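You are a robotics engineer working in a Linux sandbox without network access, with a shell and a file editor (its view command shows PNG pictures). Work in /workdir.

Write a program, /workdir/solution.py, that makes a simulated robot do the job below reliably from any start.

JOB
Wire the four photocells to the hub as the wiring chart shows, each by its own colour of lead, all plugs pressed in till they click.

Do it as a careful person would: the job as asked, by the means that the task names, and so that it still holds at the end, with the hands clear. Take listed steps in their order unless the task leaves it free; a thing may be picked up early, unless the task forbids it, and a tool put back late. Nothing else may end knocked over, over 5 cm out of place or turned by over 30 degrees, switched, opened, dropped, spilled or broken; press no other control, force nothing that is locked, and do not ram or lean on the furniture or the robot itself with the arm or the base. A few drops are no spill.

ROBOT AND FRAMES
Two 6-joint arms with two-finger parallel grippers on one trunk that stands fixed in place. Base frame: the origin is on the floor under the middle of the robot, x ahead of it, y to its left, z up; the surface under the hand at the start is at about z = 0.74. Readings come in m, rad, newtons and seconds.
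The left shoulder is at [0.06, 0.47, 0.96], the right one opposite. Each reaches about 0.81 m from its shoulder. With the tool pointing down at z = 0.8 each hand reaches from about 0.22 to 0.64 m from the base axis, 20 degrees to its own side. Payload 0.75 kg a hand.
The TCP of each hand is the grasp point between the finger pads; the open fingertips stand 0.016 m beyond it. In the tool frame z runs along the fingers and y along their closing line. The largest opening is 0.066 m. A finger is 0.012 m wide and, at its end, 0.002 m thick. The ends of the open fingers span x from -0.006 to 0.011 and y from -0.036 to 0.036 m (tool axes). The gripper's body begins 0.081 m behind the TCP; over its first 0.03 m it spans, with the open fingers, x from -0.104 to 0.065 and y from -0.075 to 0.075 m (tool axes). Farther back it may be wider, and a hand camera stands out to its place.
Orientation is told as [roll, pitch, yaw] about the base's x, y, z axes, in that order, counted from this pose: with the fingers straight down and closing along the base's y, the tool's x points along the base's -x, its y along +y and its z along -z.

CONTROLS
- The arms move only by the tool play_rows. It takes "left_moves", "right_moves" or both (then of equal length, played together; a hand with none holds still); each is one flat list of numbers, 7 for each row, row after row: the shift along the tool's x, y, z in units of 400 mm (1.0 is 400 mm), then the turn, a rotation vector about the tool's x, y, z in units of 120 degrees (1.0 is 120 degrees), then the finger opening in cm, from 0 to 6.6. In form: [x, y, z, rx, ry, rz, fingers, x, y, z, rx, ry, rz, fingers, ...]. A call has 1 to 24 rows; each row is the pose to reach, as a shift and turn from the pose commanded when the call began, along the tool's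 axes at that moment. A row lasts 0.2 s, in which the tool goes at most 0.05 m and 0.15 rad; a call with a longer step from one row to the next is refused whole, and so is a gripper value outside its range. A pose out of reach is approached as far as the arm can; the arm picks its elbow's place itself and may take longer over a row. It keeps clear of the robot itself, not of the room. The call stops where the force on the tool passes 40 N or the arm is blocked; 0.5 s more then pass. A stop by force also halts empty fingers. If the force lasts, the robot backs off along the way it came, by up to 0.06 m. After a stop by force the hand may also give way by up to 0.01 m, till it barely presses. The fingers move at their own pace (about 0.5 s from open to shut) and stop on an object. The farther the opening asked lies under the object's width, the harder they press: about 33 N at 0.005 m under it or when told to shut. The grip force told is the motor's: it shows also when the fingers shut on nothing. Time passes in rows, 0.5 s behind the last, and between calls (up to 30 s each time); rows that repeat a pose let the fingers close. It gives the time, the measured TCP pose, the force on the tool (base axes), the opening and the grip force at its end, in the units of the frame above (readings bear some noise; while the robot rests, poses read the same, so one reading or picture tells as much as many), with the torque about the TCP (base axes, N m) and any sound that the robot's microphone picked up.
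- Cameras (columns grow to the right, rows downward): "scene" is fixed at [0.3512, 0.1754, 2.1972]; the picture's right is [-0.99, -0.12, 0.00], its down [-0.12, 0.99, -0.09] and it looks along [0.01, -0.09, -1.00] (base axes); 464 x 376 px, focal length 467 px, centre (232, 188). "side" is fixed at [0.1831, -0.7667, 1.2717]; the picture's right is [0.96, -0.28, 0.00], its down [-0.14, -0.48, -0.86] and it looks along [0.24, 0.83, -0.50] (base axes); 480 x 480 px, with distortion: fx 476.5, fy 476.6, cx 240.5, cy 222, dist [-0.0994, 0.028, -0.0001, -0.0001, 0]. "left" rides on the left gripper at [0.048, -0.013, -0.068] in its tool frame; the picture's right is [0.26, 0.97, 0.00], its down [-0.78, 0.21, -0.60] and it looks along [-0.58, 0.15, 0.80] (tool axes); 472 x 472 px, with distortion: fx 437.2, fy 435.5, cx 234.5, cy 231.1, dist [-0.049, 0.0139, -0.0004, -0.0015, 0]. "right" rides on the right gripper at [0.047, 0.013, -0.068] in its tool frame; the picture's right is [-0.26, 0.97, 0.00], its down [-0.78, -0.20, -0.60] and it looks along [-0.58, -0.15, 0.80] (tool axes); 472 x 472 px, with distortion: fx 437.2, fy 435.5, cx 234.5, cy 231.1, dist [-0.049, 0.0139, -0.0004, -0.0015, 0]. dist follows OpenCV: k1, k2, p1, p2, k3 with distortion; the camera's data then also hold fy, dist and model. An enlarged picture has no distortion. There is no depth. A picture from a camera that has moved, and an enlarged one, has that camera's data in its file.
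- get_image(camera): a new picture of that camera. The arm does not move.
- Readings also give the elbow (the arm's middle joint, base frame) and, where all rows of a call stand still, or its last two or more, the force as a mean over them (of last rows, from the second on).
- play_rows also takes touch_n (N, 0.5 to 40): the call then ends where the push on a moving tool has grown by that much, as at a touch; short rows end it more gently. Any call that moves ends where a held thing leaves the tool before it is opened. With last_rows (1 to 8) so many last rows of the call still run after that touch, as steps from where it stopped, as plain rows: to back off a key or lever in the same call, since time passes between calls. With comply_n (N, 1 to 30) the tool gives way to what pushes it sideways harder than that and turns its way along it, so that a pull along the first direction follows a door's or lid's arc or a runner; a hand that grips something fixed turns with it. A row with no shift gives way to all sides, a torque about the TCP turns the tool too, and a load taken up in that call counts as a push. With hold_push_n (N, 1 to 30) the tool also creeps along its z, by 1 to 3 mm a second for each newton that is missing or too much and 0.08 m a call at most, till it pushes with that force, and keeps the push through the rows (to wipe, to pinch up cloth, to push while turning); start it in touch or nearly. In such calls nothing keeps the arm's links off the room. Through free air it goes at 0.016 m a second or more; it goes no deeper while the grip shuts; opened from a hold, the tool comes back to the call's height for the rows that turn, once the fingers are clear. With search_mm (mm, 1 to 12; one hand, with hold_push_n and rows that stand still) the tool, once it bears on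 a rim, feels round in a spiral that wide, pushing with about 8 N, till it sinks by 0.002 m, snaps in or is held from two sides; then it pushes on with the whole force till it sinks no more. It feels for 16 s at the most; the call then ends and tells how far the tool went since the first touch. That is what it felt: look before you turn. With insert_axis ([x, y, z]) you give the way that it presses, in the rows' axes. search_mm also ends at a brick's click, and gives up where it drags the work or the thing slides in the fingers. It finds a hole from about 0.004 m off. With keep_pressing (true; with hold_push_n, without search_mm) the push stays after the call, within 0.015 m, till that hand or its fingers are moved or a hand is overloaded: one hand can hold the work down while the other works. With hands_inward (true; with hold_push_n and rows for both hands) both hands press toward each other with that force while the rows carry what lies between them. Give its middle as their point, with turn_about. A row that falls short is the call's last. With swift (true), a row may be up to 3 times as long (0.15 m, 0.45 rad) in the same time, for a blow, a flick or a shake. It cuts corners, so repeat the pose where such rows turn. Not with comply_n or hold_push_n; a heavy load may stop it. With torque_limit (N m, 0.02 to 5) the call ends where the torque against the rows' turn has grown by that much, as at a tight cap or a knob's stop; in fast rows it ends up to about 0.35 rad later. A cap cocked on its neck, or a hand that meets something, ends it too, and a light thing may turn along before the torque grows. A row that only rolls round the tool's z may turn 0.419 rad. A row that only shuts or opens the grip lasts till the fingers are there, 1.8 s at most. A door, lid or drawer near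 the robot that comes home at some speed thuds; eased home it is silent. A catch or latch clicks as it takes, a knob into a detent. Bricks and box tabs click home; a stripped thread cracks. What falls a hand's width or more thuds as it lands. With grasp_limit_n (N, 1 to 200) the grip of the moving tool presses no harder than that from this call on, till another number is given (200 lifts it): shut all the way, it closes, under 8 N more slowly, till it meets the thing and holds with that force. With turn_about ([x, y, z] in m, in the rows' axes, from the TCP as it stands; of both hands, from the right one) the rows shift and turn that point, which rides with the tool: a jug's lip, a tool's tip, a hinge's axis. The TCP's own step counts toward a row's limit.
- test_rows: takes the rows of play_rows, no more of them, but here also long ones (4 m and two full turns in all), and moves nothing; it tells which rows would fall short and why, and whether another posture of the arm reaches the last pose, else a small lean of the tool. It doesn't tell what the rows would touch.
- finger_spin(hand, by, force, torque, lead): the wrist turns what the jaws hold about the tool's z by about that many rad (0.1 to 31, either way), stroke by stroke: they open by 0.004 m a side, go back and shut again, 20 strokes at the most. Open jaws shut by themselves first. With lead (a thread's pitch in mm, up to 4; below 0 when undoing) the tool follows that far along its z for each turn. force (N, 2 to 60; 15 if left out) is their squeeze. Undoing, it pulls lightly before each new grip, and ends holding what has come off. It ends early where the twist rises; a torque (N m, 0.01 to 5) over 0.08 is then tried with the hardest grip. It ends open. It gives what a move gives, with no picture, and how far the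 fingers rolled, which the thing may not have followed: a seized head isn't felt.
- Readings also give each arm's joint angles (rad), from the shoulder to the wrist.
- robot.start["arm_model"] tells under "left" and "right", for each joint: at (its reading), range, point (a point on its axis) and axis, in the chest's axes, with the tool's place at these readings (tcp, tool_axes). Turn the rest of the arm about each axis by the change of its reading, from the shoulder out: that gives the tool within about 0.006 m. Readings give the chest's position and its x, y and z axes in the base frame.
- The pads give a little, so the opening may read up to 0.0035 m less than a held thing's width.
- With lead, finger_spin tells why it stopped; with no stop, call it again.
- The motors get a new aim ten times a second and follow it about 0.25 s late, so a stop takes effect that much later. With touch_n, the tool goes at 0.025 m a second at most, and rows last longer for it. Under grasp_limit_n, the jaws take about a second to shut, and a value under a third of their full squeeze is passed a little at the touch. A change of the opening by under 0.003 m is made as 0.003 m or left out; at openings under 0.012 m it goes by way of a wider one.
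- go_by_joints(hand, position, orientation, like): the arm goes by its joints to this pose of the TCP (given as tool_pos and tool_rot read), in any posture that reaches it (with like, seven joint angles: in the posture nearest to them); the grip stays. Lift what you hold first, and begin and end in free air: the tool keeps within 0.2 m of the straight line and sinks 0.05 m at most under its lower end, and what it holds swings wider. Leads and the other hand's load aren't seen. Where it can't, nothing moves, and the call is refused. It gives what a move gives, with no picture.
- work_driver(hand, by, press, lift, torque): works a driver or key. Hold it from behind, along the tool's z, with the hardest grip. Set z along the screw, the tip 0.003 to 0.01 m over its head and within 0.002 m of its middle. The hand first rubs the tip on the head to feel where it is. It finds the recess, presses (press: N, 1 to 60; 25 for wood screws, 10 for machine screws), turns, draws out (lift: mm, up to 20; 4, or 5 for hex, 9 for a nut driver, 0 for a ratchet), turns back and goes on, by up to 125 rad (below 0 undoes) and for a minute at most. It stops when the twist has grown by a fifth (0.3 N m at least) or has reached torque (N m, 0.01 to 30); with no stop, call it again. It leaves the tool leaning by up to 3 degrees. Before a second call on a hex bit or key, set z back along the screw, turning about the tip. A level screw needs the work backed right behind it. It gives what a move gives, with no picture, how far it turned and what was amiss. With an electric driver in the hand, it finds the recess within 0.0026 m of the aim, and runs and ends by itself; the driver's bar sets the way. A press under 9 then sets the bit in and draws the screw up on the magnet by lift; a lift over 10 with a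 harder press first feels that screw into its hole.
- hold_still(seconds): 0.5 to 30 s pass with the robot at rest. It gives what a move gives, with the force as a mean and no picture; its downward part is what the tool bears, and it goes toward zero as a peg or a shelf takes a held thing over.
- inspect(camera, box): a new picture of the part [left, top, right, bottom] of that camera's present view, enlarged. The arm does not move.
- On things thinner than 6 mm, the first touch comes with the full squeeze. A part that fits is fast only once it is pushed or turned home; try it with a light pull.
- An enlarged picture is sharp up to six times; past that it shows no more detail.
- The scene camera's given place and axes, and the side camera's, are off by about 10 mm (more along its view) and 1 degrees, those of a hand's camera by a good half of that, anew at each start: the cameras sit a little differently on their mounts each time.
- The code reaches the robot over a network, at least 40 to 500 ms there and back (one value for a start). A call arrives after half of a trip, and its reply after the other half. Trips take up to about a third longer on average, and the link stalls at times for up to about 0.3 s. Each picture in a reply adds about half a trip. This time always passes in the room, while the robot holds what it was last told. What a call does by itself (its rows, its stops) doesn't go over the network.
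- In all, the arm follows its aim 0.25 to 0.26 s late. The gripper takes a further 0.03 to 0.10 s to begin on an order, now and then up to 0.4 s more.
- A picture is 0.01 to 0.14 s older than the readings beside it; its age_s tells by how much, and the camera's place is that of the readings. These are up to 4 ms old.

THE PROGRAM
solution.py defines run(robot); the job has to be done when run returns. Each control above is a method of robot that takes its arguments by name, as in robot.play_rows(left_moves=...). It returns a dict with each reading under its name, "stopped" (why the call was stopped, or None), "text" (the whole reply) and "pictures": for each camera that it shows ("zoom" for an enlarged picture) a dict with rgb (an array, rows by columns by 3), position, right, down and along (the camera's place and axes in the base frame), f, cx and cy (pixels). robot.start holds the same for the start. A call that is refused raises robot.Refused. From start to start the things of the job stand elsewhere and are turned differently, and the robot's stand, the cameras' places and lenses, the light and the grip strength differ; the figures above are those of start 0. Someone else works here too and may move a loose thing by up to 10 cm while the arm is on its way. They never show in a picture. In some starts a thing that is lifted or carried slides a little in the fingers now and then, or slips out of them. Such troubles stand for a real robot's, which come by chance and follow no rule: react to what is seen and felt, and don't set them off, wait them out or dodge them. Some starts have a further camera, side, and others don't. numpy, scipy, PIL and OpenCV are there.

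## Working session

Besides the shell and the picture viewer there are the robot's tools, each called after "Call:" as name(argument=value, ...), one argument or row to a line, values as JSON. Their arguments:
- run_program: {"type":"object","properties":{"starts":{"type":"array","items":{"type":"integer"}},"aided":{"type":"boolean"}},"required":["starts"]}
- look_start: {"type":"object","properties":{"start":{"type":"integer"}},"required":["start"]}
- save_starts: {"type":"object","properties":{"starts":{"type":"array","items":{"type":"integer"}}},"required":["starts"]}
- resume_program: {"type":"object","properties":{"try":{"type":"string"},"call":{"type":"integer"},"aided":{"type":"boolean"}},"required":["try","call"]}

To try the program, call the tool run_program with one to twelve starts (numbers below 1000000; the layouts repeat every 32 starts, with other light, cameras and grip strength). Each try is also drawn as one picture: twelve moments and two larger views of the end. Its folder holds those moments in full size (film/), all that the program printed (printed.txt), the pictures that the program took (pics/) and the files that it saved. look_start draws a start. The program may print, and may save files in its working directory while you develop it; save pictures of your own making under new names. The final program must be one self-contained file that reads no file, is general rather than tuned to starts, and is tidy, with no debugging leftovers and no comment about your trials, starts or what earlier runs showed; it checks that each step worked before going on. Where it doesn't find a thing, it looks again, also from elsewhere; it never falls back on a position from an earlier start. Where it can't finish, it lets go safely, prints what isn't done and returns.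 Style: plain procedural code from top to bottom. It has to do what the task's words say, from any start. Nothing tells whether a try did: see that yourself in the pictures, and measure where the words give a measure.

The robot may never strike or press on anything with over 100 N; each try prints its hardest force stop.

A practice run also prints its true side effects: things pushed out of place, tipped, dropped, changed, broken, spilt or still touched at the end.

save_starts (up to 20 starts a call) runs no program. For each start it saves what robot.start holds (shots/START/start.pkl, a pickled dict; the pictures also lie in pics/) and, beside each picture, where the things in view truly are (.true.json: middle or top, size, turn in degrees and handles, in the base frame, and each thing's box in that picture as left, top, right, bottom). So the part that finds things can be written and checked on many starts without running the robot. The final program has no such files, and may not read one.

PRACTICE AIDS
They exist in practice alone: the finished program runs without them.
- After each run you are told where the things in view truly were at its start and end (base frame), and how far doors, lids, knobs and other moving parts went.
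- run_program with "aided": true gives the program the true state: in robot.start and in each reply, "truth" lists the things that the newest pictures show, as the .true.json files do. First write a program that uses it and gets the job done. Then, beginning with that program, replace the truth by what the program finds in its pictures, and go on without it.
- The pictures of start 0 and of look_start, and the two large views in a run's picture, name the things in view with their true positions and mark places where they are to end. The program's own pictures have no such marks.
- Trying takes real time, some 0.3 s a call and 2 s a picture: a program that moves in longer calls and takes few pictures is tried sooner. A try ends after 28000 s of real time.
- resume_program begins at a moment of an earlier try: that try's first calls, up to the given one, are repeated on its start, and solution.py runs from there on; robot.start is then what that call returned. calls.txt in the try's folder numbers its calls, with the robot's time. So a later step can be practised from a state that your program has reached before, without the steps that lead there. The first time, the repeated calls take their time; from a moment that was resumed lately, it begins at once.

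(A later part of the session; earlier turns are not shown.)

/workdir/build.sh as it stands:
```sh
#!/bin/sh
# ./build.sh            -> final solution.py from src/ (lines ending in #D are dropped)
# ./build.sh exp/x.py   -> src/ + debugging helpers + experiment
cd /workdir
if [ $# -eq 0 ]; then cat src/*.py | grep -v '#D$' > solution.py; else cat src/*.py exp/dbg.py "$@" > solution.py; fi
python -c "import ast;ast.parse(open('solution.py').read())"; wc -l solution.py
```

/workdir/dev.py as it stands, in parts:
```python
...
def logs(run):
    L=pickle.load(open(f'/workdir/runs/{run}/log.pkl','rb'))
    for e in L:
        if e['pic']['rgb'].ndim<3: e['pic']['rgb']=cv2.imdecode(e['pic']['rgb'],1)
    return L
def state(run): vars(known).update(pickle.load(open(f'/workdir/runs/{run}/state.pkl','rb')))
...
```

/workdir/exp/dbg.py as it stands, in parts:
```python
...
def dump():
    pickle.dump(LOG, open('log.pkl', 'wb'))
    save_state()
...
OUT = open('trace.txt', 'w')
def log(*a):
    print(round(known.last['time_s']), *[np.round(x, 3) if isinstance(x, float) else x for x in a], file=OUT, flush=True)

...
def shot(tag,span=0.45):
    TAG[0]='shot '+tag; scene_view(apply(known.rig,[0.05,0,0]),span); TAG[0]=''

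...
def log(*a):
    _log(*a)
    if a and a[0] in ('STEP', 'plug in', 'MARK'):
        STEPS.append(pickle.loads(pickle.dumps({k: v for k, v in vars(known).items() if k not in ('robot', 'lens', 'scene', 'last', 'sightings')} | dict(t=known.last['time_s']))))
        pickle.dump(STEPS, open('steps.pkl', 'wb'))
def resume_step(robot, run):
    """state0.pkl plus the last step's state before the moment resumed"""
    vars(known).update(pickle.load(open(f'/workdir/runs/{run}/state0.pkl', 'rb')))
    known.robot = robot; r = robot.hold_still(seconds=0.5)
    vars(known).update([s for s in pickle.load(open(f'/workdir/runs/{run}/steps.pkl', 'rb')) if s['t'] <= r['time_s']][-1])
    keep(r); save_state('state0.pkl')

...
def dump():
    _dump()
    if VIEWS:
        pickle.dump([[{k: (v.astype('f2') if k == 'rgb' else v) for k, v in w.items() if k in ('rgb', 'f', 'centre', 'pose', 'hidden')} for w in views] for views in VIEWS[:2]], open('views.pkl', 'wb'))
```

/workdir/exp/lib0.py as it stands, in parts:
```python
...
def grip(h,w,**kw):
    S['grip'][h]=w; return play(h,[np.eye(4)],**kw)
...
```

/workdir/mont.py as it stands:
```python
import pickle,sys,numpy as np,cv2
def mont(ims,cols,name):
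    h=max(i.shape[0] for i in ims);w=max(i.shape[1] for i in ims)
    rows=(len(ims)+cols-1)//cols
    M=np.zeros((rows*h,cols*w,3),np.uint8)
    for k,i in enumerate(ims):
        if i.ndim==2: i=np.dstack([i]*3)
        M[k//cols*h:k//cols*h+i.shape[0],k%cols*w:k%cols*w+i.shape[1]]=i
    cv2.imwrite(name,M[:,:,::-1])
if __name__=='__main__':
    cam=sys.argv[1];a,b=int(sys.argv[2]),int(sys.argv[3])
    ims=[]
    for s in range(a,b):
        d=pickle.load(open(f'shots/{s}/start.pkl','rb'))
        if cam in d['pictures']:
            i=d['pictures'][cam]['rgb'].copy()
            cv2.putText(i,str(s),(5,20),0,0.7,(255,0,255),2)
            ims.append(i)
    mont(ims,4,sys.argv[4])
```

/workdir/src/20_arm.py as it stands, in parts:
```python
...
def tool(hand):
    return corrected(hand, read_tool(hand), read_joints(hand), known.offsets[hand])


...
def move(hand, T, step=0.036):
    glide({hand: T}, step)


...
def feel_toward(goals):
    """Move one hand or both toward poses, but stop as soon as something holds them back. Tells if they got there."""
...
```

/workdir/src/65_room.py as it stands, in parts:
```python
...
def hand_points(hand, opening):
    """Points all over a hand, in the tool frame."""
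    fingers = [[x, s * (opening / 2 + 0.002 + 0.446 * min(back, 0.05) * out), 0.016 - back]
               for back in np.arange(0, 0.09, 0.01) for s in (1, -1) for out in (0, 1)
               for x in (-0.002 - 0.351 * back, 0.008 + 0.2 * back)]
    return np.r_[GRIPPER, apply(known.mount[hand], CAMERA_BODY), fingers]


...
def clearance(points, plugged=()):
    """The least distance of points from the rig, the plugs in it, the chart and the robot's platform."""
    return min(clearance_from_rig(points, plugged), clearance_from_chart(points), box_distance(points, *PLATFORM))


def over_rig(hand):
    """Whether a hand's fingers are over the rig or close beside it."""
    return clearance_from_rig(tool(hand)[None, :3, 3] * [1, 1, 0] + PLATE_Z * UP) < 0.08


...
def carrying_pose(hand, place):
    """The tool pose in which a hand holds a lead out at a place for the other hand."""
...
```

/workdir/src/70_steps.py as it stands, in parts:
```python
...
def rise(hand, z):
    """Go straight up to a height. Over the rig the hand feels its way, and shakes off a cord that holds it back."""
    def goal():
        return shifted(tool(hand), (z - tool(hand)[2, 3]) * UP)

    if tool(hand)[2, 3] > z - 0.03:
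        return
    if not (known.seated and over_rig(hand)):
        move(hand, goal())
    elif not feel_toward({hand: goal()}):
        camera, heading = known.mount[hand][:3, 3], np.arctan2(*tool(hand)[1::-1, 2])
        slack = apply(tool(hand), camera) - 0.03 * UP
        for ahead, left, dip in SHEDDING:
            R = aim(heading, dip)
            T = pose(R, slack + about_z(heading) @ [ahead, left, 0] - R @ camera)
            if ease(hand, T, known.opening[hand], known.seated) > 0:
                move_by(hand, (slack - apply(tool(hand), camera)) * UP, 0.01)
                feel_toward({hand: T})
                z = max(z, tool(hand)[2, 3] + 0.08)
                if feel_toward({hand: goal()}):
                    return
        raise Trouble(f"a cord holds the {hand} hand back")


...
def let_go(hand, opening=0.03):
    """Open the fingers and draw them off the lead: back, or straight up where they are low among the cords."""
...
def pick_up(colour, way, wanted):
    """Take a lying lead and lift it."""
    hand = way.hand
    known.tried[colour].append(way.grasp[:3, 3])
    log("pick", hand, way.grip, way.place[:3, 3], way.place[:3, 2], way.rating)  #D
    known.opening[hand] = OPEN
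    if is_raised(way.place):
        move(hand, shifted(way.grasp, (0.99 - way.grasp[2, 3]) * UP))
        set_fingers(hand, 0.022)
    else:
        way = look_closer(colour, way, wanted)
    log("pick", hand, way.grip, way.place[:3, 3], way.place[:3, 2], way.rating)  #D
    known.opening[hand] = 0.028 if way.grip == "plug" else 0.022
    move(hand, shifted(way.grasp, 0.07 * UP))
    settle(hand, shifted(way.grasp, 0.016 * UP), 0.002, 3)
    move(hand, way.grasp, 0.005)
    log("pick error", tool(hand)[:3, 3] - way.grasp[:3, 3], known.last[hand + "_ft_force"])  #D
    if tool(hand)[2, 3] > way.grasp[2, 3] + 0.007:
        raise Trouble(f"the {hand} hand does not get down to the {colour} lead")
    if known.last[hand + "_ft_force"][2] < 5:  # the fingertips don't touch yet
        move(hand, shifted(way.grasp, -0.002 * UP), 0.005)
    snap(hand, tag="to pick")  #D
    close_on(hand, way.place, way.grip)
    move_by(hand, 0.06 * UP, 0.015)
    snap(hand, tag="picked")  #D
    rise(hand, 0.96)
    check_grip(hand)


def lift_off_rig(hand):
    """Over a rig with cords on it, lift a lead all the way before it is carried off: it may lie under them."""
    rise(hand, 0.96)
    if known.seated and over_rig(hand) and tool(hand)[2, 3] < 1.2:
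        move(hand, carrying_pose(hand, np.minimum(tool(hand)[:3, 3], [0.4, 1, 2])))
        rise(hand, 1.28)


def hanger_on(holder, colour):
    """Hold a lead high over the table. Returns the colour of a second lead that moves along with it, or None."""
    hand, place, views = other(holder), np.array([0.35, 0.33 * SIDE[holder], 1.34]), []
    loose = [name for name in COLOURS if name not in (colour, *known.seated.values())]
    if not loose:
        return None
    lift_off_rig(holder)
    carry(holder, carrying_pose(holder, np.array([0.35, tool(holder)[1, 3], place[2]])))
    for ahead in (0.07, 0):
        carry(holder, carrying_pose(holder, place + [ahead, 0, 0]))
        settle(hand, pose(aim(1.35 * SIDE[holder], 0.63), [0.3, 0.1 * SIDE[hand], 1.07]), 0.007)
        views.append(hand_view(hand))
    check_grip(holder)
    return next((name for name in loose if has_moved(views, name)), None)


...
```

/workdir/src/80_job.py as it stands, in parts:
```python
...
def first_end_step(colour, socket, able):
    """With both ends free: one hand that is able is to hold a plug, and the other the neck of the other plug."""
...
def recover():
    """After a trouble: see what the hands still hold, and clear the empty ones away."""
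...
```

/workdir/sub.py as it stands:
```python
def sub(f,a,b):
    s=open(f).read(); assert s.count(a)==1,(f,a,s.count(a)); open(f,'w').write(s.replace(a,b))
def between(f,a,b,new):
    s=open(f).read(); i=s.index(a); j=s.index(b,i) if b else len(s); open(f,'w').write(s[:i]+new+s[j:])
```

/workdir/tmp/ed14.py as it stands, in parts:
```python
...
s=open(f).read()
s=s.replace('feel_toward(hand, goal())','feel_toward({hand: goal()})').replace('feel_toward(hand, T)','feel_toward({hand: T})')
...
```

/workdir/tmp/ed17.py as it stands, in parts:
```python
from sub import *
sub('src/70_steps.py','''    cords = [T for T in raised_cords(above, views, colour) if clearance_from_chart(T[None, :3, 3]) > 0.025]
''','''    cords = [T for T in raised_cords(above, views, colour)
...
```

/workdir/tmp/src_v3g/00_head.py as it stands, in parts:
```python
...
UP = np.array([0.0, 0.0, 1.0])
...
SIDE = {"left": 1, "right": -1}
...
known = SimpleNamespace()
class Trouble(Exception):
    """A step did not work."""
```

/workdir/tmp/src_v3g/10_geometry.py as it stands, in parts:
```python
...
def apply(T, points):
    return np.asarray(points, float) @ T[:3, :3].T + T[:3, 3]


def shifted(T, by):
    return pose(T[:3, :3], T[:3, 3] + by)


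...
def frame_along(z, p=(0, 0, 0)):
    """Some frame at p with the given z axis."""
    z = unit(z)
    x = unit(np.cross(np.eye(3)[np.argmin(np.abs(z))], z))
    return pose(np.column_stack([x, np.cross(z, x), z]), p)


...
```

```bash
cd /workdir && cat src/55_plugs.py src/60_survey.py; cat exp/e25.py; cat tb.sh tr.sh sub.py
```

```text
# ---------------------------------------------------------------- seeing plugs

# A plug's frame: in the middle of its body, z toward the pin.
PLUG_RADIUS, PLUG_FACE, PLUG_TIP = 0.00628, 0.015, 0.025
LYING_Z, CORD_Z = TABLE_Z + PLUG_RADIUS, TABLE_Z + 0.0025
NECK = 0.065  # how far behind a plug's middle its cord is held
WORKTOP = ([0.15, -0.75, 0], [0.75, 0.75, 1])

# Spots (along, across) that show the lead's colour, and spots around the plug that don't.
ON_PLUG = np.r_[grid([-0.012, -0.007, -0.002, 0.003], [-0.0045, 0, 0.0045]), grid([-0.017, -0.021, -0.025], [0])]
OFF_PLUG = np.r_[grid([-0.011, -0.003, 0.005, 0.013], [-0.0085, 0.0085]), grid([-0.02, -0.024], [-0.006, 0.006]),
                 grid([0.0205], [-0.003, 0, 0.003]), grid([0.026], [0])]
RIBBED = grid([0.008, 0.012], [-0.004, -0.002, 0, 0.002, 0.004])
ON_CORD = grid(np.arange(-0.01, 0.0101, 0.002), [0])
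ACROSS_CORD = grid(np.linspace(-0.022, 0.022, 5), np.linspace(-0.012, 0.012, 49))
BESIDE_PLUG = grid(np.arange(-0.016, 0.0081, 0.003), np.outer([1, -1], [0.0105, 0.013, 0.0155]).ravel())
BESIDE_CORD = grid(np.arange(-0.009, 0.0091, 0.003), np.outer([1, -1], [0.006, 0.009, 0.012, 0.015]).ravel())
FAINT = 0.14  # a thin cord shows less colour than a plug


def plug_outline(eye, colour):
    """Edges of a plug's body and boot, as seen from eye (in the plug's frame)."""
    parts, facing = [], np.arctan2(eye[1], eye[0])
    for r0, z0, r1, z1, count in ((PLUG_RADIUS, -0.013, PLUG_RADIUS, 0.0037, 8), (0.003, -0.024, 0.0036, -0.019, 3)):
        for s in (1, -1):
            out = about_z(facing + s * np.arccos(min(1, r0 / np.hypot(*eye[:2]))))[:, 0]
            parts.append(segment(*[r0 * out + z0 * UP, r1 * out + z1 * UP][::s], count, colour))
    for z, radius, s in ((PLUG_FACE, 0.00606, 1), (-0.0145, 0.0059, -1)):
        beyond = s * (eye[2] - z) > 0
        angles = facing + np.pi * beyond + np.radians([-64, -55, -46, 46, 55, 64])
        parts.append(arc(z * UP, radius, angles, colour, s if beyond else -s))
    parts.append(arc(0.00475 * UP, PLUG_RADIUS, facing + np.radians(np.linspace(-55, 55, 10)), colour, -1))
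    return joined(parts)


def colour_share(view, colour, strong=0.3):
    """From 0 to 1, how surely each pixel has the colour."""
    return np.clip(channel(view, colour) / (strong * (channel(view, "top") + 25)) - 0.25, 0, 1)


def values_at(view, image, centres, axes, spots, unseen):
    """An image's values at spots (along, across) around each of some centres with their axes."""
    across = unit(np.cross(axes, centres - view["pose"][:3, 3]))
    pixels = project(view, centres[:, None] + spots[:, :1] * axes[:, None] + spots[:, 1:] * across[:, None])
    return np.where(in_view(view, pixels, 0), nearest(image, pixels), unseen)


def likeliest_plug(view, colour, centres, axes):
    """Of all these centres with all these axes, the pose that looks most like a plug, and its score (to 1)."""
    share = colour_share(view, colour)
    centres, axes = np.repeat(centres, len(axes), 0), np.tile(axes, (len(centres), 1))
    on, off, ribbed = [values_at(view, share, centres, axes, spots, unseen).mean(1)
                       for spots, unseen in ((ON_PLUG, 0.3), (OFF_PLUG, 0.1), (RIBBED, 0.3))]
    score = on - off - 0.5 * np.maximum(0, 0.3 - ribbed)
    best = np.argmax(score)
    return frame_along(axes[best], centres[best]), score[best]


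def fit_plug(view, colour, T, shift=0.01, tilt=0.3):
    """A plug's exact pose in a near view, and the fit's share."""
    return fit_outline(view, lambda P: plug_outline(apply(inverse(P), view["pose"][:3, 3]), colour), T,
                       [shift] * 3 + [tilt, tilt, 0.001], (9, 6, 4, 3, 3))


def level_directions(count):
    angles = np.arange(count) * 2 * np.pi / count
    return np.column_stack([np.cos(angles), np.sin(angles), 0 * angles])


def thick_spots(view, colour, distance):
    """Pixels in the middle of coloured patches that are thicker than a cord."""
    depth = cv2.distanceTransform(colour_mask(view, colour).astype(np.uint8), cv2.DIST_L2, 5)
    patches, count = ndimage.label(depth > 0.0036 * view["f"] / distance)
    return [np.array(spot[::-1]) for spot in ndimage.center_of_mass(depth, patches, range(1, count + 1))]


def lying_plugs(view, colour):
    """Poses of the plugs of one colour that lie in a view, as if on the table."""
    eye, span, found = view["pose"][:3, 3], np.arange(-0.012, 0.0121, 0.0015), []
    distance = np.linalg.norm(on_level(view, view["centre"], LYING_Z) - eye)
    places = [on_level(view, spot, LYING_Z) for spot in thick_spots(view, colour, distance)]
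    fits = [likeliest_plug(view, colour, place + grid(span, span, [0]), level_directions(36))
            for place in places if np.linalg.norm(place - eye) < 2 * distance]
    for T, score in sorted(fits, key=lambda fit: -fit[1]):
        if score > 0.62 and all(np.linalg.norm(T[:3, 3] - better[:3, 3]) > 0.025 for better in found):
            found.append(T)
    return found


def hanging_plug(view, colour, guess, reach):
    """The pose of the plug that hangs within reach of a guessed pose, or None."""
    eye, span, best = view["pose"][:3, 3], np.arange(-0.006, 0.0061, 0.002), (None, 0.45)
    distance = np.linalg.norm(guess[:3, 3] - eye)
    for spot in thick_spots(view, colour, distance + reach):
        ray = rays(view, spot)
        places = eye + np.linspace(max(0.05, distance - reach), distance + reach, 15)[:, None] * ray
        places = places[np.linalg.norm(places - guess[:3, 3], axis=1) < reach + 0.006]
        if len(places):
            centres = (places[:, None] + grid(span, 2 * span, [0]) @ view["pose"][:3, :3].T).reshape(-1, 3)
            axes = np.array([turn(lean * ray) @ -UP for lean in np.arange(-2, 2.01, 0.2)])
            best = max(best, likeliest_plug(view, colour, centres, axes), key=lambda found: found[1])
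    if best[0] is None:
        return None
    centre, axis = best[0][:3, 3], best[0][:3, 2]
    across = unit(np.cross(axis, centre - eye))
    starts = [frame_along(turn(tilt * across) @ axis, eye + farther * (centre + ahead * axis - eye))
              for tilt in (0, -0.3, 0.3, -0.6, 0.6) for farther in (1, 0.91, 1.09) for ahead in (0, 0.004)]
    T, share = max((fit_plug(view, colour, start) for start in [guess, *starts]),
                   key=lambda fit: fit[1] - 0.1 * angle_between(fit[0][:3, 2], guess[:3, 2]))
    log("hanging", T[:3, 3], T[:3, 2], best[1], share)  #D
    return T if share > 0.55 and T[2, 2] < 0.5 else None


def uncrowded(view, colour, frames, spots):
    """For frames on a lead (z along it), whether the spots beside them are free of all leads."""
    any_lead = np.max([colour_share(view, name, FAINT if name != colour else 0.2) for name in COLOURS], axis=0)
    frames = np.reshape(frames, (-1, 4, 4))
    return values_at(view, any_lead, frames[:, :3, 3], frames[:, :3, 2], spots, 0).max(1) < 0.5


def distance_from_others(view, colour, place):
    """How far a place on the table lies from the nearest lead of another colour."""
    others = np.argwhere(np.any([colour_mask(view, name) for name in COLOURS if name != colour], axis=0))
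    return np.linalg.norm(on_level(view, others[:, ::-1], CORD_Z) - place, axis=1).min(initial=1)


def lying_cords(view, colour, strands):
    """Frames (z along the cord) of places where at most so many strands of a colour lie, as if on the table."""
    share, tint = colour_share(view, colour, FAINT), channel(view, colour + " tint")
    depth = cv2.GaussianBlur(cv2.distanceTransform((share > 0.6).astype(np.uint8), cv2.DIST_L2, 5), (0, 0), 1)
    ridge = np.argwhere((depth > 0.4) & (depth >= ndimage.maximum_filter(depth, 3) - 0.15))[:, ::-1]
    places = on_level(view, ridge, CORD_Z)
    places = places[np.unique(np.round(places / 0.004), axis=0, return_index=True)[1]]
    places = places[np.all((places > WORKTOP[0]) & (places < WORKTOP[1]), axis=1)]
    if not len(places):
        return []
    directions = level_directions(48)[:24]
    on = np.array([values_at(view, share, places, np.tile(d, (len(places), 1)), ON_CORD, 0).mean(1)
                   for d in directions])
    doubled = np.exp(2j * np.arange(24) * np.pi / 24) @ on ** 4
    axes = np.column_stack([np.cos(np.angle(doubled) / 2), np.sin(np.angle(doubled) / 2), np.zeros(len(places))])
    breadth = 0.0005 * values_at(view, share, places, axes, ACROSS_CORD, 0).reshape(-1, 5, 49).sum(2).max(1)
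    blur = 2.2 * np.linalg.norm(places - view["pose"][:3, 3], axis=1) / view["f"]
    contrast = (values_at(view, tint, places, axes, ON_CORD, 0).mean(1)
                - np.median(values_at(view, tint, places, axes, BESIDE_CORD, 0), axis=1))
    good = (on.max(0) > 0.6) & (breadth < 0.002 + 0.005 * strands + blur) & (contrast > 27)
    return [frame_along(axis, place) for axis, place in zip(axes[good], places[good])]


def neck_of(view, colour, plug, cords):
    """Of these places on a cord, the one that lies a neck's length behind a plug (z toward it), or None."""
    share, boot = colour_share(view, colour, FAINT), apply(plug, -0.026 * UP)
    for T in sorted(cords, key=lambda T: np.linalg.norm(T[:3, 3] - apply(plug, -NECK * UP))):
        if np.linalg.norm(T[:3, 3] - apply(plug, -NECK * UP)) < 0.018:
            between = values_at(view, share, np.linspace(boot, T[:3, 3], 12), np.tile(plug[:3, 2], (12, 1)),
                                grid([0], [-0.002, 0, 0.002]), 0)
            if between.max(1).min() > 0.3:
                return frame_along(np.sign(T[:3, 2] @ plug[:3, 2]) * T[:3, 2], T[:3, 3])
    return None


def raised_cords(above, views, colour):
    """Frames (z along the cord) of places where a view from above shows a cord, at whatever height.

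    Each lies where, along the line of sight, the other views show the colour too.
    """
    def height_found(point):
        line = point + np.outer(np.arange(0, 0.2, 0.001), (eye - point) / (eye - point)[2])
        seen = np.array([in_view(view, project(view, line)) for view in views])
        shown = np.array([nearest(share, project(view, line)) for view, share in zip(views, shares)])
        score = (seen * shown).sum(0) / np.maximum(3, seen.sum(0))
        return line[np.argmax(score)], score.max()

    eye, found = above["pose"][:3, 3], []
    shares = [cv2.GaussianBlur(colour_share(view, colour, 0.2), (0, 0), 1.5) for view in views]
    for T in lying_cords(above, colour, 2):
        (a, middle, b), scores = zip(*[height_found(apply(T, along * UP)) for along in (-0.008, 0, 0.008)])
        if min(scores) > 0.55 and abs(unit(b - a)[2]) < 0.75 and np.linalg.norm((a + b) / 2 - middle) < 0.003:
            found.append(frame_along(b - a, middle))
    return found


def has_moved(views, colour):
    """Whether something of a colour has changed its place between two views from one pose."""
    shares = [colour_share(view, colour) for view in views]
    counts = [np.sum((a > 0.6) & (ndimage.maximum_filter(b, 7) < 0.2)) for a, b in (shares, shares[::-1])]
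    log("moved", colour, counts)  #D
    return min(counts) > 120


def close_outline(eye, colour, with_pin):
    """Edges of a plug that show beside the fingers that hold it, as seen from eye (in the plug's frame)."""
    parts, facing, tint = [], np.arctan2(eye[1], eye[0]), colour + " tint"
    sides = [(0.0066, 0.0065, 0.0066, 0.0125, 5, "any"), (0.0062, -0.0135, 0.0062, -0.009, 3, tint),
             (0.0029, -0.024, 0.00362, -0.018, 5, tint)]
    ends = [(PLUG_FACE, 0.0058, 1, np.linspace(-55, 55, 12), tint),
            (-0.01475, 0.0059, -1, [-66, -58, -50, 50, 58, 66], tint)]
    if with_pin:
        sides.append((0.0028, 0.0175, 0.0028, 0.022, 6, "any"))
        ends.append((0.0247, 0.0012, 1, [-30, 0, 30], "any"))
    for r0, z0, r1, z1, count, name in sides:
        for s in (1, -1):
            out = about_z(facing + s * np.arccos(min(1, r0 / np.hypot(*eye[:2]))))[:, 0]
            parts.append(segment(*[r0 * out + z0 * UP, r1 * out + z1 * UP][::s], count, name))
    for z, radius, s, angles, name in ends:
        beyond = s * (eye[2] - z) > 0
        parts.append(arc(z * UP, radius, facing + np.pi * beyond + np.radians(angles), name, s if beyond else -s))
    parts.append(arc(0.00452 * UP, 0.0066, facing + np.radians(np.linspace(-55, 55, 14)), tint, -1))
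    return joined(parts)


def fit_held_plug(view, colour, guess, free):
    """The pose of a plug that lies between the fingers near a guess, and the fit's share.

    A plug that isn't free has its pin in a socket, and has at most slid along itself.
    """
    def outline_at(T):
        return close_outline(apply(inverse(T), view["pose"][:3, 3]), colour, free)

    found = []
    steps = grid(np.arange(-0.014, 0.0141, 0.0005), np.arange(-3, 4) * 0.003 if free else [0], [-0.0008, 0, 0.0008])
    for tilt in np.radians(np.arange(-32, 33, 8) if free else [-8, 0, 8]):
        T = pose(about_y(tilt) @ guess[:3, :3], guess[:3, 3])
        outline = outline_at(T)
        shifts = steps @ np.array([T[:3, 2], np.cross([0, 1, 0], T[:3, 2]), [0, 1, 0]])
        found.append(best_shift(view, [part[outline[2] != "any"] for part in outline], T, shifts, 5, 60))
    slack = [0.004 if free else 0.0003] * 2 + [0.004, 0.1, 0.1, 0.001]
    fits = [fit_outline(view, outline_at, T, slack, reaches) for T, _ in sorted(found, key=lambda f: -f[1])[:3]
            for reaches in ((8, 6, 5, 4), (5, 4, 4))]
    return max(fits, key=lambda fit: fit[1])


def held_plug(hand, colour, free=True):
    """Look at the plug between the fingers. Returns its pose in the tool frame."""
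    guess = known.held[hand]
    middle = np.clip(project(dict(known.lens[hand], pose=known.mount[hand]), apply(guess, 0.003 * UP)), 155, 316)
    TAG[0] = "held " + colour  #D
    view = as_view(take(hand, [*(middle - 155), *(middle + 155)]), known.balance[hand])
    TAG[0] = ""  #D
    view["pose"] = known.mount[hand]
    T, share = fit_held_plug(view, colour, guess, free)
    log("held", 1e3 * T[:3, 3], T[:3, 2], "tip moved", 1e3 * (apply(T, PLUG_TIP * UP) - apply(guess, PLUG_TIP * UP)), share)  #D
    if share >= 0.45:
        known.held[hand] = T
    elif free:
        known.grip[hand] = "cord"
        raise Trouble(f"the {colour} plug does not show between the fingers")
    return known.held[hand]


# ---------------------------------------------------------------- getting to know the bench

OPEN, EMPTY = 0.066, 0.0003  # the widest opening, and the most that fingers read when shut on nothing


def park_pose(hand):
    return pose(aim(0, np.pi / 2), [0.27, 0.57 * SIDE[hand], 1.0])


def begin(robot):
    known.robot, known.last = robot, robot.start
    known.opening = {hand: OPEN for hand in SIDE}
    known.offsets = {hand: np.zeros(6) for hand in SIDE}
    known.wound = {hand: np.zeros(6) for hand in SIDE}
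    known.balance = {name: grey_balance(picture["rgb"]) for name, picture in robot.start["pictures"].items()}
    known.finger_mount, known.sightings, known.calibration = {}, [], np.zeros(28)
    known.lens = {name: as_view(picture) for name, picture in robot.start["pictures"].items()}
    known.scene_error, known.chart, known.seated, known.sounds = pose(), None, {}, Counter()
    known.grip, known.held = {hand: None for hand in SIDE}, {}
    known.tried, known.failures = {colour: [] for colour in COLOURS}, Counter()


def find_mounts():
    """Park the hands, and find each hand's camera from how it sees the open fingers on the way."""
    views = {hand: [as_view(known.robot.start["pictures"][hand])] for hand in SIDE}
    nominal = {hand: inverse(read_tool(hand)) @ views[hand][0]["pose"] for hand in SIDE}
    for shift in ([0.1, 0, 0], [0.05, 0, -0.08], [0, 0, 0]):
        glide({hand: shifted(park_pose(hand), shift) for hand in SIDE})
        for hand in SIDE:
            views[hand].append(as_view(take(hand)))
    for hand in SIDE:
        known.finger_mount[hand], share = fit_mount(views[hand], nominal[hand], width(hand))
        if share < 0.5:
            raise Trouble(f"the {hand} camera does not show its fingers")
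    known.mount = dict(known.finger_mount)


def find_rig():
    """Find roughly where the rig stands, with the scene camera or else with a hand's."""
    middle = np.array([0.37, 0, PLATE_Z])
    for camera in ("scene", *SIDE):
        if camera == "scene":
            view = scene_view(middle + [0.05, 0, 0], 0.75)
        else:
            move(camera, pose(aim(-0.3 * SIDE[camera], 1.75), [0.26, 0.1 * SIDE[camera], 1.1]))
            view = hand_view(camera)
            move(camera, park_pose(camera))
        rig, share = rig_from_above(view, pose(p=middle), 0.25)
        log("rig", camera, rig[:3, 3], share)  #D
        if share > 0.3:
            known.rig = known.rig_guess = pose(about_z(turn_of(rig[:3, :3])[2]), [*rig[:2, 3], PLATE_Z])
            return
    raise Trouble("the rig is not in view")


def align_scene():
    """Correct the scene camera's pose by where it shows the rig."""
    view = scene_view(apply(known.rig, [0.05, 0, 0]), 0.45)
    rig, _ = rig_from_above(view, known.rig, 0.07)
    rig, share = fit_outline(view, rig_outline_for(view), rig, [0.01, 0.01, 0.02, 0.01, 0.01, 0.05], (3, 2, 2))
    log("scene", rig[:3, 3] - known.rig[:3, 3], share)  #D
    if share > 0.4:
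        known.scene_error = known.rig @ inverse(rig)
        known.scene["pose"] = known.scene_error @ known.scene["pose"]


def sight_rig(hand, wide=False):
    """Look at the rig with a hand's camera and improve the calibration. Tells whether it was seen."""
    view = hand_view(hand)
    T, share = rig_from_near(view, known.rig, wide)
    if share < 0.5:
        return False
    note_sighting(hand, view, T)
    calibrate()
    return True


def survey_rig(hand):
    """Look at the rig from several postures, which shows the errors of the arm's readings."""
    seen = 0
    for heading, dip, back, up in ((0.3, 1.57, 0.15, 0.22), (0.9, 1.57, 0.08, 0.19), (1.2, 0.9, 0.2, 0.15),
                                   (0.8, 1.1, 0.16, 0.15), (0.2, 0.9, 0.15, 0.14), (0.1, 1.2, 0.1, 0.2)):
        heading *= -SIDE[hand]
        T = pose(aim(heading, dip), apply(known.rig, [0.05, 0, up]) - about_z(heading) @ [back, 0, 0])
        glide({hand: T})
        rest()
        seen += sight_rig(hand, wide=seen < 2)
    glide({hand: park_pose(hand)})
    if seen < 3:
        raise Trouble(f"the {hand} camera does not find the rig")


def survey():
    find_mounts()
    picture = take("scene")
    known.balance["scene"] = grey_balance(picture["rgb"])
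    known.scene = as_view(picture, known.balance["scene"])
    find_rig()
    for hand in SIDE:
        survey_rig(hand)
    align_scene()


def read_chart():
    """Look at the chart till its whole wiring is read. Returns, for each colour, its photocell and port."""
    colours = {}
    for hand, sideways in [(hand, y) for y in (0, 0.12, -0.12, 0.24, -0.24) for hand in SIDE]:
        middle = apply(known.rig, [0.3, 0, 0]) if known.chart is None else apply(known.chart, [0.15, 0, 0])
        place = apply(known.rig, [-0.1, 0, 0.15]) + [0, 0.3 * (middle[1] - known.rig[1, 3]), 0]
        heading = np.arctan2(middle[1] + sideways - place[1], middle[0] - place[0])
        T = pose(aim(heading - 0.15 * SIDE[hand], 0.95), place)
        if ease(hand, T, OPEN) < 0:
            continue
        move(hand, T)
        view = hand_view(hand)
        chart, share = find_chart(view)
        move(hand, park_pose(hand))
        if share > 0.6:
            known.chart = chart
            colours.update(drawn_colours(view, chart))
        if wiring_from(colours):
            return wiring_from(colours)
    raise Trouble("the chart can't be read")
def get(colour, sockets):
    known.troubles = 0
    for k in range(5):
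        try:
            first_end_step(colour, sockets[0], list(SIDE))
            log("GOT", known.grip, k)
            return True
        except Trouble as t:
            log("TROUBLE", t); shot("trouble", 0.6); known.troubles += 1
            recover()
            if any(known.grip.values()): return True
    return False
def run(robot):
    begin(robot); known.troubles = 0
    rng = np.random.default_rng(int(1e4 * abs(robot.start['left_tool_pos'][0]) + 1e4 * abs(robot.start['right_tool_pos'][1])))
    try:
        survey(); wiring = read_chart(); save_state("state0.pkl")
        for seat in (None, "green"):
            if seat:
                clear_hands(); wire(seat, wiring[seat]); clear_hands(wiring[seat])
            colour = "yellow" if robot.start["left_tool_pos"][0] * 1e4 % 2 < 1 else "red"
            get(colour, wiring[colour])
            for k in range(2):
                hand = next(h for h in SIDE if known.grip[h])
                place = apply(known.rig, [rng.uniform(0.02, 0.09), rng.uniform(-0.06, 0.06), 0]) * [1, 1, 0]
                carry(hand, carrying_pose(hand, place + 1.25 * UP)); rest(1)
                move(hand, carrying_pose(hand, place + 1.05 * UP))
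                known.grip[hand] = None; set_fingers(hand, 0.04); rest(1)
                for h in SIDE: park(h)
                known.tried[colour] = []
                log("MARK dropped"); shot("dropped", 0.5)
                if not get(colour, wiring[colour]): raise Trouble("GAVE UP")
                check_seated()
    except Exception as e:
        import traceback; traceback.print_exc(file=OUT); print('CRASH', repr(e))
    shot("end", 0.8)
    dump()
#!/bin/sh
# tb.sh RUN : troubles of each start of a run
for d in runs/$1_start*; do printf "%s: " ${d#runs/}; grep -E "INJECT|TROUBLE|FELT|no click|boot|ALL DONE|PULLED|Error|HEARD [^Ns]" $d/trace.txt | sed -E 's/\(the readings.*//; s/; the commanded.*//; s/ STOP None//' | cut -c1-110 | tr '\n' '|'; echo; done
#!/bin/sh
# tr.sh RUN : short story of each start of a run
for d in runs/$1_start*; do echo "== $d"; grep -E "STEP|TROUBLE|CLICK|no click|boot|ALL DONE|STOP [a-zA-Z]{5}" $d/trace.txt | sed -E "s/\{'left': '?([A-Za-z]+)'?, 'right': '?([A-Za-z]+)'?\}/\1,\2/; s/\['//g; s/'\]//g; s/', '/+/g; s/\(the readings.*//; s/STEP //; s/None/-/g" | cut -c1-${W:-150} | tr '\n' '|' ; echo; done
def sub(f,a,b):
    s=open(f).read(); assert s.count(a)==1,(f,a,s.count(a)); open(f,'w').write(s.replace(a,b))
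def between(f,a,b,new):
    s=open(f).read(); i=s.index(a); j=s.index(b,i) if b else len(s); open(f,'w').write(s[:i]+new+s[j:])
```

```bash
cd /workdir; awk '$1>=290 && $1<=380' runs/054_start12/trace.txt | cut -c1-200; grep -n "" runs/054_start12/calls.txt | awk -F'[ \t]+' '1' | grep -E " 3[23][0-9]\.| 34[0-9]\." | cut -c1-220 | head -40
```

```text
307 pick left cord [ 0.515  -0.0057  0.8035] [ 0.1264 -0.992   0.    ] 1.361
316 pick left cord [ 0.515  -0.0057  0.8035] [ 0.1264 -0.992   0.    ] 1.361
324 pick error [-0.0005 -0.0007  0.0047] [-4.9, 3.5, 2.7]
327 grip left cord 2.6 32.9
331 grip left cord 2.6 33.2
335 HEARD None STOP stopped in row 11 (left hand): the force on the tool passed its limit at 40 N (the readings are from after the stop); the commanded pose is now the measured one
335 TROUBLE stopped in row 11 (left hand): the force on the tool passed its limit at 40 N (the readings are from after the stop); the commanded pose is now the measured one
337 grip left cord 2.6 32.7
337 grip right None 65.8 0.1
338 grip left cord 2.6 32.9
338 grip right None 65.8 0.2
341 HEARD None STOP stopped in row 10 (left hand): the force on the tool passed its limit at 40 N (the readings are from after the stop); the commanded pose is now the measured one
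349 STEP green ['left', 'right'] {'left': None, 'right': None} ['WIDE', 'port 1']
349 pick left neck [0.3576 0.2102 0.7425] [-0.9247 -0.3807 -0.    ] 2.0
357 pick left neck [0.3574 0.2101 0.7425] [-0.9151 -0.4033 -0.    ] 2.0
363 pick error [-0.001   0.0001  0.0002] [-2.2, 0.8, 2.5]
366 grip left neck 2.1 32.8
371 grip left neck 2.1 32.8
165:165 320.7 s play_rows
166:166 321.9 s play_rows
167:167 323.8 s play_rows
168:168 325.1 s play_rows
169:169 325.7 s get_image
170:170 327.2 s play_rows
171:171 329.1 s play_rows
172:172 329.5 s get_image
173:173 331.4 s play_rows
174:174 334.6 s play_rows
175:175 335.0 s inspect
176:176 336.7 s hold_still
177:177 338.2 s hold_still
178:178 341.0 s play_rows
179:179 342.3 s play_rows
180:180 344.1 s play_rows
181:181 348.1 s play_rows
182:182 349.4 s play_rows
```

```bash
cd /workdir && ls runs/054_start12 runs/054_start12/film; cat runs/054_start12/printed.txt | head -30; cat at.py; cat dev.py
```

```text
runs/054_start12:
calls.txt
film
film.png
log.pkl
pics
printed.txt
solution.py
state.pkl
state0.pkl
steps.pkl
trace.txt
views.pkl

runs/054_start12/film:
00_0s.png
01_31s.png
02_65s.png
03_101s.png
04_145s.png
05_207s.png
06_331s.png
07_454s.png
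08_593s.png
09_698s.png
10_824s.png
11_959s.png
# at.py COLS RUN:t0:t1[:cam/tag substring] ... -> tmp/a.png of pictures taken in those time spans
import sys
exec(open('dev.py').read())
ims=[]
for a in sys.argv[2:]:
    run,t0,t1,*sel=a.split(':'); L=logs(run)
    for i,e in enumerate(L):
        if float(t0)<=round(e['t'])<=float(t1) and (not sel or sel[0] in e['cam']+'/'+e['tag']):
            s=float(os.environ.get('S',0.6)); im=cv2.resize(np.clip(e['pic']['rgb']*float(os.environ.get('G',1.2)),0,255).astype('u1'),(int(472*s),int(472*s)),interpolation=cv2.INTER_AREA)
            cv2.putText(im,f"{run[9:]} #{i} {e['tag']} t{e['t']:.0f}",(4,im.shape[0]-6),0,.42,(255,0,255),1);ims.append(im)
mont(ims[:24],int(sys.argv[1]),'tmp/a.png')
import glob,pickle,json,time
for f in sorted(glob.glob('/workdir/src/*.py')): exec(compile(open(f).read(),f,'exec'))
from mont import mont
np.set_printoptions(precision=4,suppress=True,linewidth=220)
def rtool(h,r): return pose(Rotation.from_euler('xyz',r[h+'_tool_rot']).as_matrix()@FINGERS_DOWN,r[h+'_tool_pos'])
def draw(view,T,outline,im=None,k=1,col=(255,0,255)):
    if im is None: im=cv2.resize(np.clip(view['rgb'],0,255).astype('u1'),None,fx=k,fy=k,interpolation=cv2.INTER_CUBIC)
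    px,n=edge_pixels(view,T,outline[0],outline[1])
    for p,d in zip((px+.5)*k-.5,n):
        if np.abs(p).max()<5000:
            cv2.line(im,tuple(np.round(p*16).astype(int)),tuple(np.round((p+3*d)*16).astype(int)),(0,255,255),1,cv2.LINE_AA,4)
            cv2.circle(im,tuple(np.round(p*16).astype(int)),14,col,-1,cv2.LINE_AA,4)
    return im
def logs(run):
    L=pickle.load(open(f'/workdir/runs/{run}/log.pkl','rb'))
    for e in L:
        if e['pic']['rgb'].ndim<3: e['pic']['rgb']=cv2.imdecode(e['pic']['rgb'],1)
    return L
def state(run): vars(known).update(pickle.load(open(f'/workdir/runs/{run}/state.pkl','rb')))
def log(*a): print(*a)
TAG=['']
import os
if os.path.exists('/workdir/tmp/a.png'): os.remove('/workdir/tmp/a.png')
```

```bash
cd /workdir && export PYTHONPATH=$PYTHONPATH:. && S=0.8 python at.py 3 054_start12:322:342 && python - <<'E'
exec(open('dev.py').read())
state('054_start12'); print(known.rig[:3,3], known.chart[:3,3])
for e in logs('054_start12'):
    if 322<=e['t']<=345: print(e['t'],e['tag'],e['tool']['left'][:3,3],e['tool']['left'][:3,2], clearance(apply(e['tool']['left'],hand_points('left',0))))
E
python at.py 3 054_start12:322:342
```

```text
[ 0.3507 -0.0698  0.7478] [ 0.5624 -0.0891  0.742 ]
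325.1 to pick [0.5161 0.0003 0.8103] [ 0.0693 -0.5013 -0.8625] 0.004606284202622316
329.1 picked [0.514  0.0021 0.8599] [ 0.0568 -0.4933 -0.868 ] 0.04739624692568185
334.6 shot trouble [ 0.4765 -0.0019  1.0089] [ 0.0375 -0.5539 -0.8317] 0.1729330342434184
```

View /workdir/tmp/a.png

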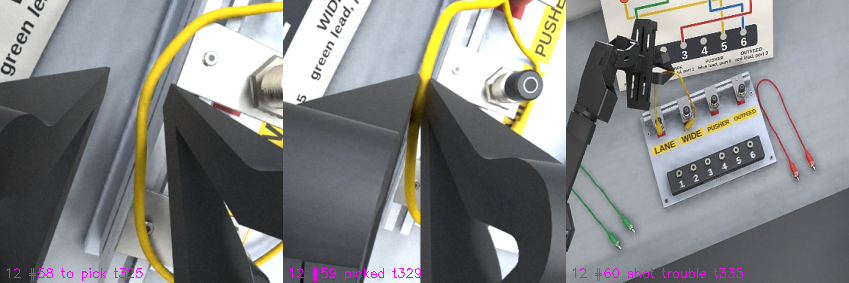

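```bash
cd /workdir && export PYTHONPATH=$PYTHONPATH:. && cp -r src tmp/src_v3h && cat > tmp/ed18.py <<'E'
from sub import *
f='src/70_steps.py'
sub(f,'''    if not (known.seated and over_rig(hand)):
        move(hand, goal())''','''    if not (over_rig(hand) and (known.seated or known.grip[hand] == "cord")):
        move(hand, goal())''')
between(f,'def lift_off_rig','def hanger_on','''def lift_off_rig(hand):
    """Lift a lead all the way where it may be hooked on the rig or under its cords. If it stays hooked, let it go."""
    rise(hand, 0.96)
    start = tool(hand)
    if over_rig(hand) and (known.seated or known.grip[hand] == "cord") and start[2, 3] < 1.2:
        try:
            feel_toward({hand: carrying_pose(hand, np.minimum(start[:3, 3], [0.4, 1, 2]))})
            rise(hand, 1.28)
        except Trouble:
            move(hand, start)
            let_go(hand)
            raise


''')
sub(f,'''    if tool(hand)[2, 3] > way.grasp[2, 3] + 0.007:
        raise Trouble(f"the {hand} hand does not get down to the {colour} lead")
    if known.last[hand + "_ft_force"][2] < 5:  # the fingertips don't touch yet
        move(hand, shifted(way.grasp, -0.002 * UP), 0.005)
''','''    if known.last[hand + "_ft_force"][2] < 5:  # the fingertips don't touch yet
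        move(hand, shifted(way.grasp, -0.002 * UP), 0.005)
    if tool(hand)[2, 3] > way.grasp[2, 3] + 0.007:
        raise Trouble(f"the {hand} hand does not get down to the {colour} lead")
''')
E
python tmp/ed18.py && cat > exp/e26.py <<'E'
def run(robot):
    resume_step(robot, '054_start12'); known.troubles = 0
    known.grip['left'] = 'cord'; known.opening['left'] = 0
    known.held['left'] = frame_along([1, 0, 0])
    try:
        for k in range(5):
            try:
                if k == 0: hanger_on('left', 'yellow')
                else: first_end_step('yellow', 'LANE', list(SIDE))
                log("GOT", known.grip, k); break
            except Trouble as t:
                log("TROUBLE", t); shot("trouble", 0.6); known.troubles += 1
                recover()
    except Exception as e:
        import traceback; traceback.print_exc(file=OUT); print('CRASH', repr(e))
    shot("end", 0.8)
    dump()
E
python - <<'E'
import pickle
print([s['t'] for s in pickle.load(open('/workdir/runs/054_start12/steps.pkl','rb'))])
E
./build.sh exp/e26.py
```

```text
[349.4, 392.9, 429.4, 429.4, 474.1, 512.5, 522.4]
2194 solution.py
```

Call:
resume_program(
  try="054_start12",
  call=173,
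)

```text
start 12: the program crashed; ended at 333 s after 1 calls; force stops 0; side effects: yellow cell lead is still touched; picture: runs/055_start12/film.png
truly, at the start (base frame, m): yellow lead middle [0.414, -0.465, 0.743]; yellow plug middle [0.301, -0.405, 0.746], turned -107.0 degrees; yellow plug middle [0.287, -0.451, 0.746], turned -107.0 degrees; green lead middle [0.4, 0.259, 0.743]; green plug middle [0.277, 0.222, 0.746], turned -63.0 degrees; green plug middle [0.299, 0.18, 0.746], turned -63.0 degrees; blue lead middle [0.44, 0.421, 0.743]; blue plug middle [0.317, 0.387, 0.746], turned -63.0 degrees; blue plug middle [0.338, 0.344, 0.746], turned -63.0 degrees; red lead middle [0.396, -0.264, 0.743]; red plug middle [0.269, -0.26, 0.746], turned -81.0 degrees; red plug middle [0.276, -0.307, 0.746], turned -81.0 degrees; wiring chart middle [0.653, -0.105, 0.873], turned -98.0 degrees
truly, at the end (base frame, m): yellow lead middle [0.488, -0.016, 0.882]; yellow plug middle [0.44, 0.043, 0.786], turned -82.0 degrees; yellow plug middle [0.447, -0.035, 0.767], turned -63.0 degrees; green lead middle [0.4, 0.259, 0.743]; green plug middle [0.277, 0.222, 0.746], turned -63.0 degrees; green plug middle [0.299, 0.18, 0.746], turned -63.0 degrees; blue lead middle [0.44, 0.421, 0.743]; blue plug middle [0.317, 0.387, 0.746], turned -63.0 degrees; blue plug middle [0.338, 0.344, 0.746], turned -63.0 degrees; red lead middle [0.396, -0.264, 0.743]; red plug middle [0.269, -0.26, 0.746], turned -81.0 degrees; red plug middle [0.276, -0.307, 0.746], turned -81.0 degrees; wiring chart middle [0.653, -0.105, 0.873], turned -98.0 degrees; short belt module middle [0.275, -0.87, 0.747], turned -91.0 degrees; long belt module middle [0.185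, -0.885, 0.747], turned -88.0 degrees; long belt module middle [0.365, -0.885, 0.747], turned -91.0 degrees
Traceback (most recent call last):
  File "solution.py", line 2179, in run
    resume_step(robot, '054_start12'); known.troubles = 0
    ~~~~~~~~~~~^^^^^^^^^^^^^^^^^^^^^^
  File "solution.py", line 2169, in resume_step
    vars(known).update([s for s in pickle.load(open(f'/workdir/runs/{run}/steps.pkl', 'rb')) if s['t'] <= r['time_s']][-1])
                       ~~~~~~~~~~~~~~~~~~~~~~~~~~~~~~~~~~~~~~~~~~~~~~~~~~~~~~~~~~~~~~~~~~~~~~~~~~~~~~~~~~~~~~~~~~~~~~~^^^^
IndexError: list index out of range
```

```bash
cd /workdir && sed -i "s#resume_step(robot, '054_start12');#resume(robot, '/workdir/runs/054_start12/state0.pkl');#" exp/e26.py && ./build.sh exp/e26.py
```

```text
2194 solution.py
```

Call:
resume_program(
  try="054_start12",
  call=173,
)

```text
start 12: the program ran to its end; ended at 387 s after 19 calls; force stops 0; side effects: yellow cell lead is still touched; picture: runs/056_start12/film.png
truly, at the start (base frame, m): yellow lead middle [0.414, -0.465, 0.743]; yellow plug middle [0.301, -0.405, 0.746], turned -107.0 degrees; yellow plug middle [0.287, -0.451, 0.746], turned -107.0 degrees; green lead middle [0.4, 0.259, 0.743]; green plug middle [0.277, 0.222, 0.746], turned -63.0 degrees; green plug middle [0.299, 0.18, 0.746], turned -63.0 degrees; blue lead middle [0.44, 0.421, 0.743]; blue plug middle [0.317, 0.387, 0.746], turned -63.0 degrees; blue plug middle [0.338, 0.344, 0.746], turned -63.0 degrees; red lead middle [0.396, -0.264, 0.743]; red plug middle [0.269, -0.26, 0.746], turned -81.0 degrees; red plug middle [0.276, -0.307, 0.746], turned -81.0 degrees; wiring chart middle [0.653, -0.105, 0.873], turned -98.0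 degrees
truly, at the end (base frame, m): yellow lead middle [0.374, 0.315, 1.247]; yellow plug middle [0.39, 0.312, 1.166], turned 165.0 degrees; yellow plug middle [0.389, 0.308, 1.087], turned 178.0 degrees; green lead middle [0.4, 0.259, 0.743]; green plug middle [0.277, 0.222, 0.746], turned -63.0 degrees; green plug middle [0.299, 0.18, 0.746], turned -63.0 degrees; blue lead middle [0.44, 0.421, 0.743]; blue plug middle [0.317, 0.387, 0.746], turned -63.0 degrees; blue plug middle [0.338, 0.344, 0.746], turned -63.0 degrees; red lead middle [0.396, -0.264, 0.743]; red plug middle [0.269, -0.26, 0.746], turned -81.0 degrees; red plug middle [0.276, -0.307, 0.746], turned -81.0 degrees; wiring chart middle [0.653, -0.105, 0.873], turned -98.0 degrees
```

```bash
cd /workdir && cat runs/056_start12/trace.txt | cut -c1-200; cat runs/056_start12/calls.txt | tail -20
```

```text
335 HEARD None STOP stopped in row 7 (left hand): the force on the tool changed by as much as was asked; the commanded pose now lies on the row's line, as far along as the tool got
335 FELT [('left', array([0.5029, 0.0013, 0.966 ]), array([0.4   , 0.0023, 0.9673]), [-12.3, 11.2, -3.7])]
342 HEARD None STOP stopped in row 6 (left hand): the force on the tool changed by as much as was asked; the commanded pose now lies on the row's line, as far along as the tool got
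342 FELT [('left', array([0.4713, 0.0265, 1.0245]), array([0.5029, 0.0013, 1.28  ]), [-5.7, 3.8, -3.7])]
386 grip left cord 2.3 33.4
386 moved red [np.int64(0), np.int64(0)]
386 moved green [np.int64(0), np.int64(0)]
386 moved blue [np.int64(0), np.int64(0)]
386 GOT {'left': 'cord', 'right': None} 0
173 331.4 s play_rows
174 332.8 s hold_still
175 335.4 s play_rows
176 335.9 s inspect
177 341.8 s play_rows
178 342.2 s inspect
179 344.2 s play_rows
180 350.2 s play_rows
181 356.0 s play_rows
182 357.8 s play_rows
183 365.3 s play_rows
184 368.5 s play_rows
185 372.9 s play_rows
186 378.7 s play_rows
187 380.7 s play_rows
188 381.9 s play_rows
189 382.3 s get_image
190 385.9 s play_rows
191 386.3 s get_image
192 387.1 s inspect
```

```bash
cd /workdir && cat > lint.py <<'E'
import ast,re,sys,collections
src=open('solution.py').read(); tree=ast.parse(src)
for i,l in enumerate(src.split('\n'),1):
    if len(l)>120: print('long',i,len(l),l.strip()[:70])
loads=collections.Counter(n.id for n in ast.walk(tree) if isinstance(n,ast.Name) and isinstance(n.ctx,ast.Load))
top=set()
for n in tree.body:
    names=[n.name] if isinstance(n,(ast.FunctionDef,ast.ClassDef)) else [x.id for x in ast.walk(n) if isinstance(x,ast.Name) and isinstance(x.ctx,ast.Store)] if isinstance(n,ast.Assign) else [a.asname or a.name for a in n.names] if isinstance(n,(ast.Import,ast.ImportFrom)) else []
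    for x in names:
        top.add(x)
        if not loads[x] and x!='run': print('unused',x)
import builtins
for f in tree.body:
    if isinstance(f,ast.FunctionDef):
        st={x.id for x in ast.walk(f) if isinstance(x,ast.Name) and isinstance(x.ctx,ast.Store)}|{a.arg for x in ast.walk(f) if isinstance(x,ast.arguments) for a in x.args+x.kwonlyargs+[y for y in (x.kwarg,x.vararg) if y]}|{x.name for x in ast.walk(f) if isinstance(x,(ast.FunctionDef,ast.ExceptHandler)) and x is not f and x.name}
        ld={x.id for x in ast.walk(f) if isinstance(x,ast.Name) and isinstance(x.ctx,ast.Load)}
        for x in st-ld-{'_'}: print('unused local',f.name,x)
        for x in ld-st-top-set(dir(builtins)): print('UNDEFINED',f.name,x)
        for x in st&top: print('shadows',f.name,x)
# defaults never overridden / always given
calls=collections.defaultdict(list)
for n in ast.walk(tree):
    if isinstance(n,ast.Call) and isinstance(n.func,ast.Name): calls[n.func.id].append(n)
bare={id(n.value) for n in ast.walk(tree) if isinstance(n,ast.Expr)}
for f in tree.body:
    if isinstance(f,ast.FunctionDef):
        a=f.args.args
        for k in range(len(a)-len(f.args.defaults),len(a)):
            given=[len(c.args)>k or any(w.arg==a[k].arg for w in c.keywords) or any(isinstance(x,ast.Starred) for x in c.args) for c in calls[f.name]]
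            if all(given): print('default unused',f.name,a[k].arg)
            if not any(given): print('never given',f.name,a[k].arg)
        inner={id(x) for g in ast.walk(f) if g is not f and isinstance(g,ast.FunctionDef) for x in ast.walk(g)}
        if any(isinstance(x,ast.Return) and x.value is not None and id(x) not in inner for x in ast.walk(f)) and calls[f.name] and all(id(c) in bare for c in calls[f.name]): print('return unused',f.name)
attrs=collections.Counter(re.findall(r'known\.(\w+)',src)); print({k:v for k,v in attrs.items() if v<3})
E
./build.sh && python lint.py
```

```text
2045 solution.py
long 1139 122 GRIPS = {"plug": (0.004, 0.008, np.radians(38.5)), "neck": (0, 0.012, 
long 1609 122 if not feel_toward({name: carrying_pose(name, np.array([0.33, out * SI
long 1639 122 place = socket_place(socket) * [1, 1, 0] + 0.18 * unit((toward - socke
long 1679 123 picking = max(ease(picker, lying_grasp(plug, "plug", LEANS["plug"][0])
shadows frame_along z
shadows frame_along x
shadows aim z
shadows aim y
shadows on_level z
shadows find_edges rise
shadows best_shift rise
shadows hide_fingers tool
shadows rig_outline k
shadows rig_outline y
shadows rig_outline x
shadows rig_outline z
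shadows calibrate x
shadows chart_outline k
shadows plug_outline z
shadows close_outline z
shadows read_chart y
shadows hand_points x
shadows rise z
shadows table_views y
shadows find_lead y
shadows find_lead x
shadows draw_off z
shadows place_to_lay z
unused local plug_in rating
shadows fitness k
unused local wire trouble
return unused rest
default unused move_by step
never given fit_outline prior
default unused scene_view around
default unused scene_view span
default unused rig_outline with_holes
return unused calibrate
never given fit_plug shift
never given fit_plug tilt
default unused sight_rig wide
return unused straighten
{'rig_guess': 2, 'lens': 2}
```

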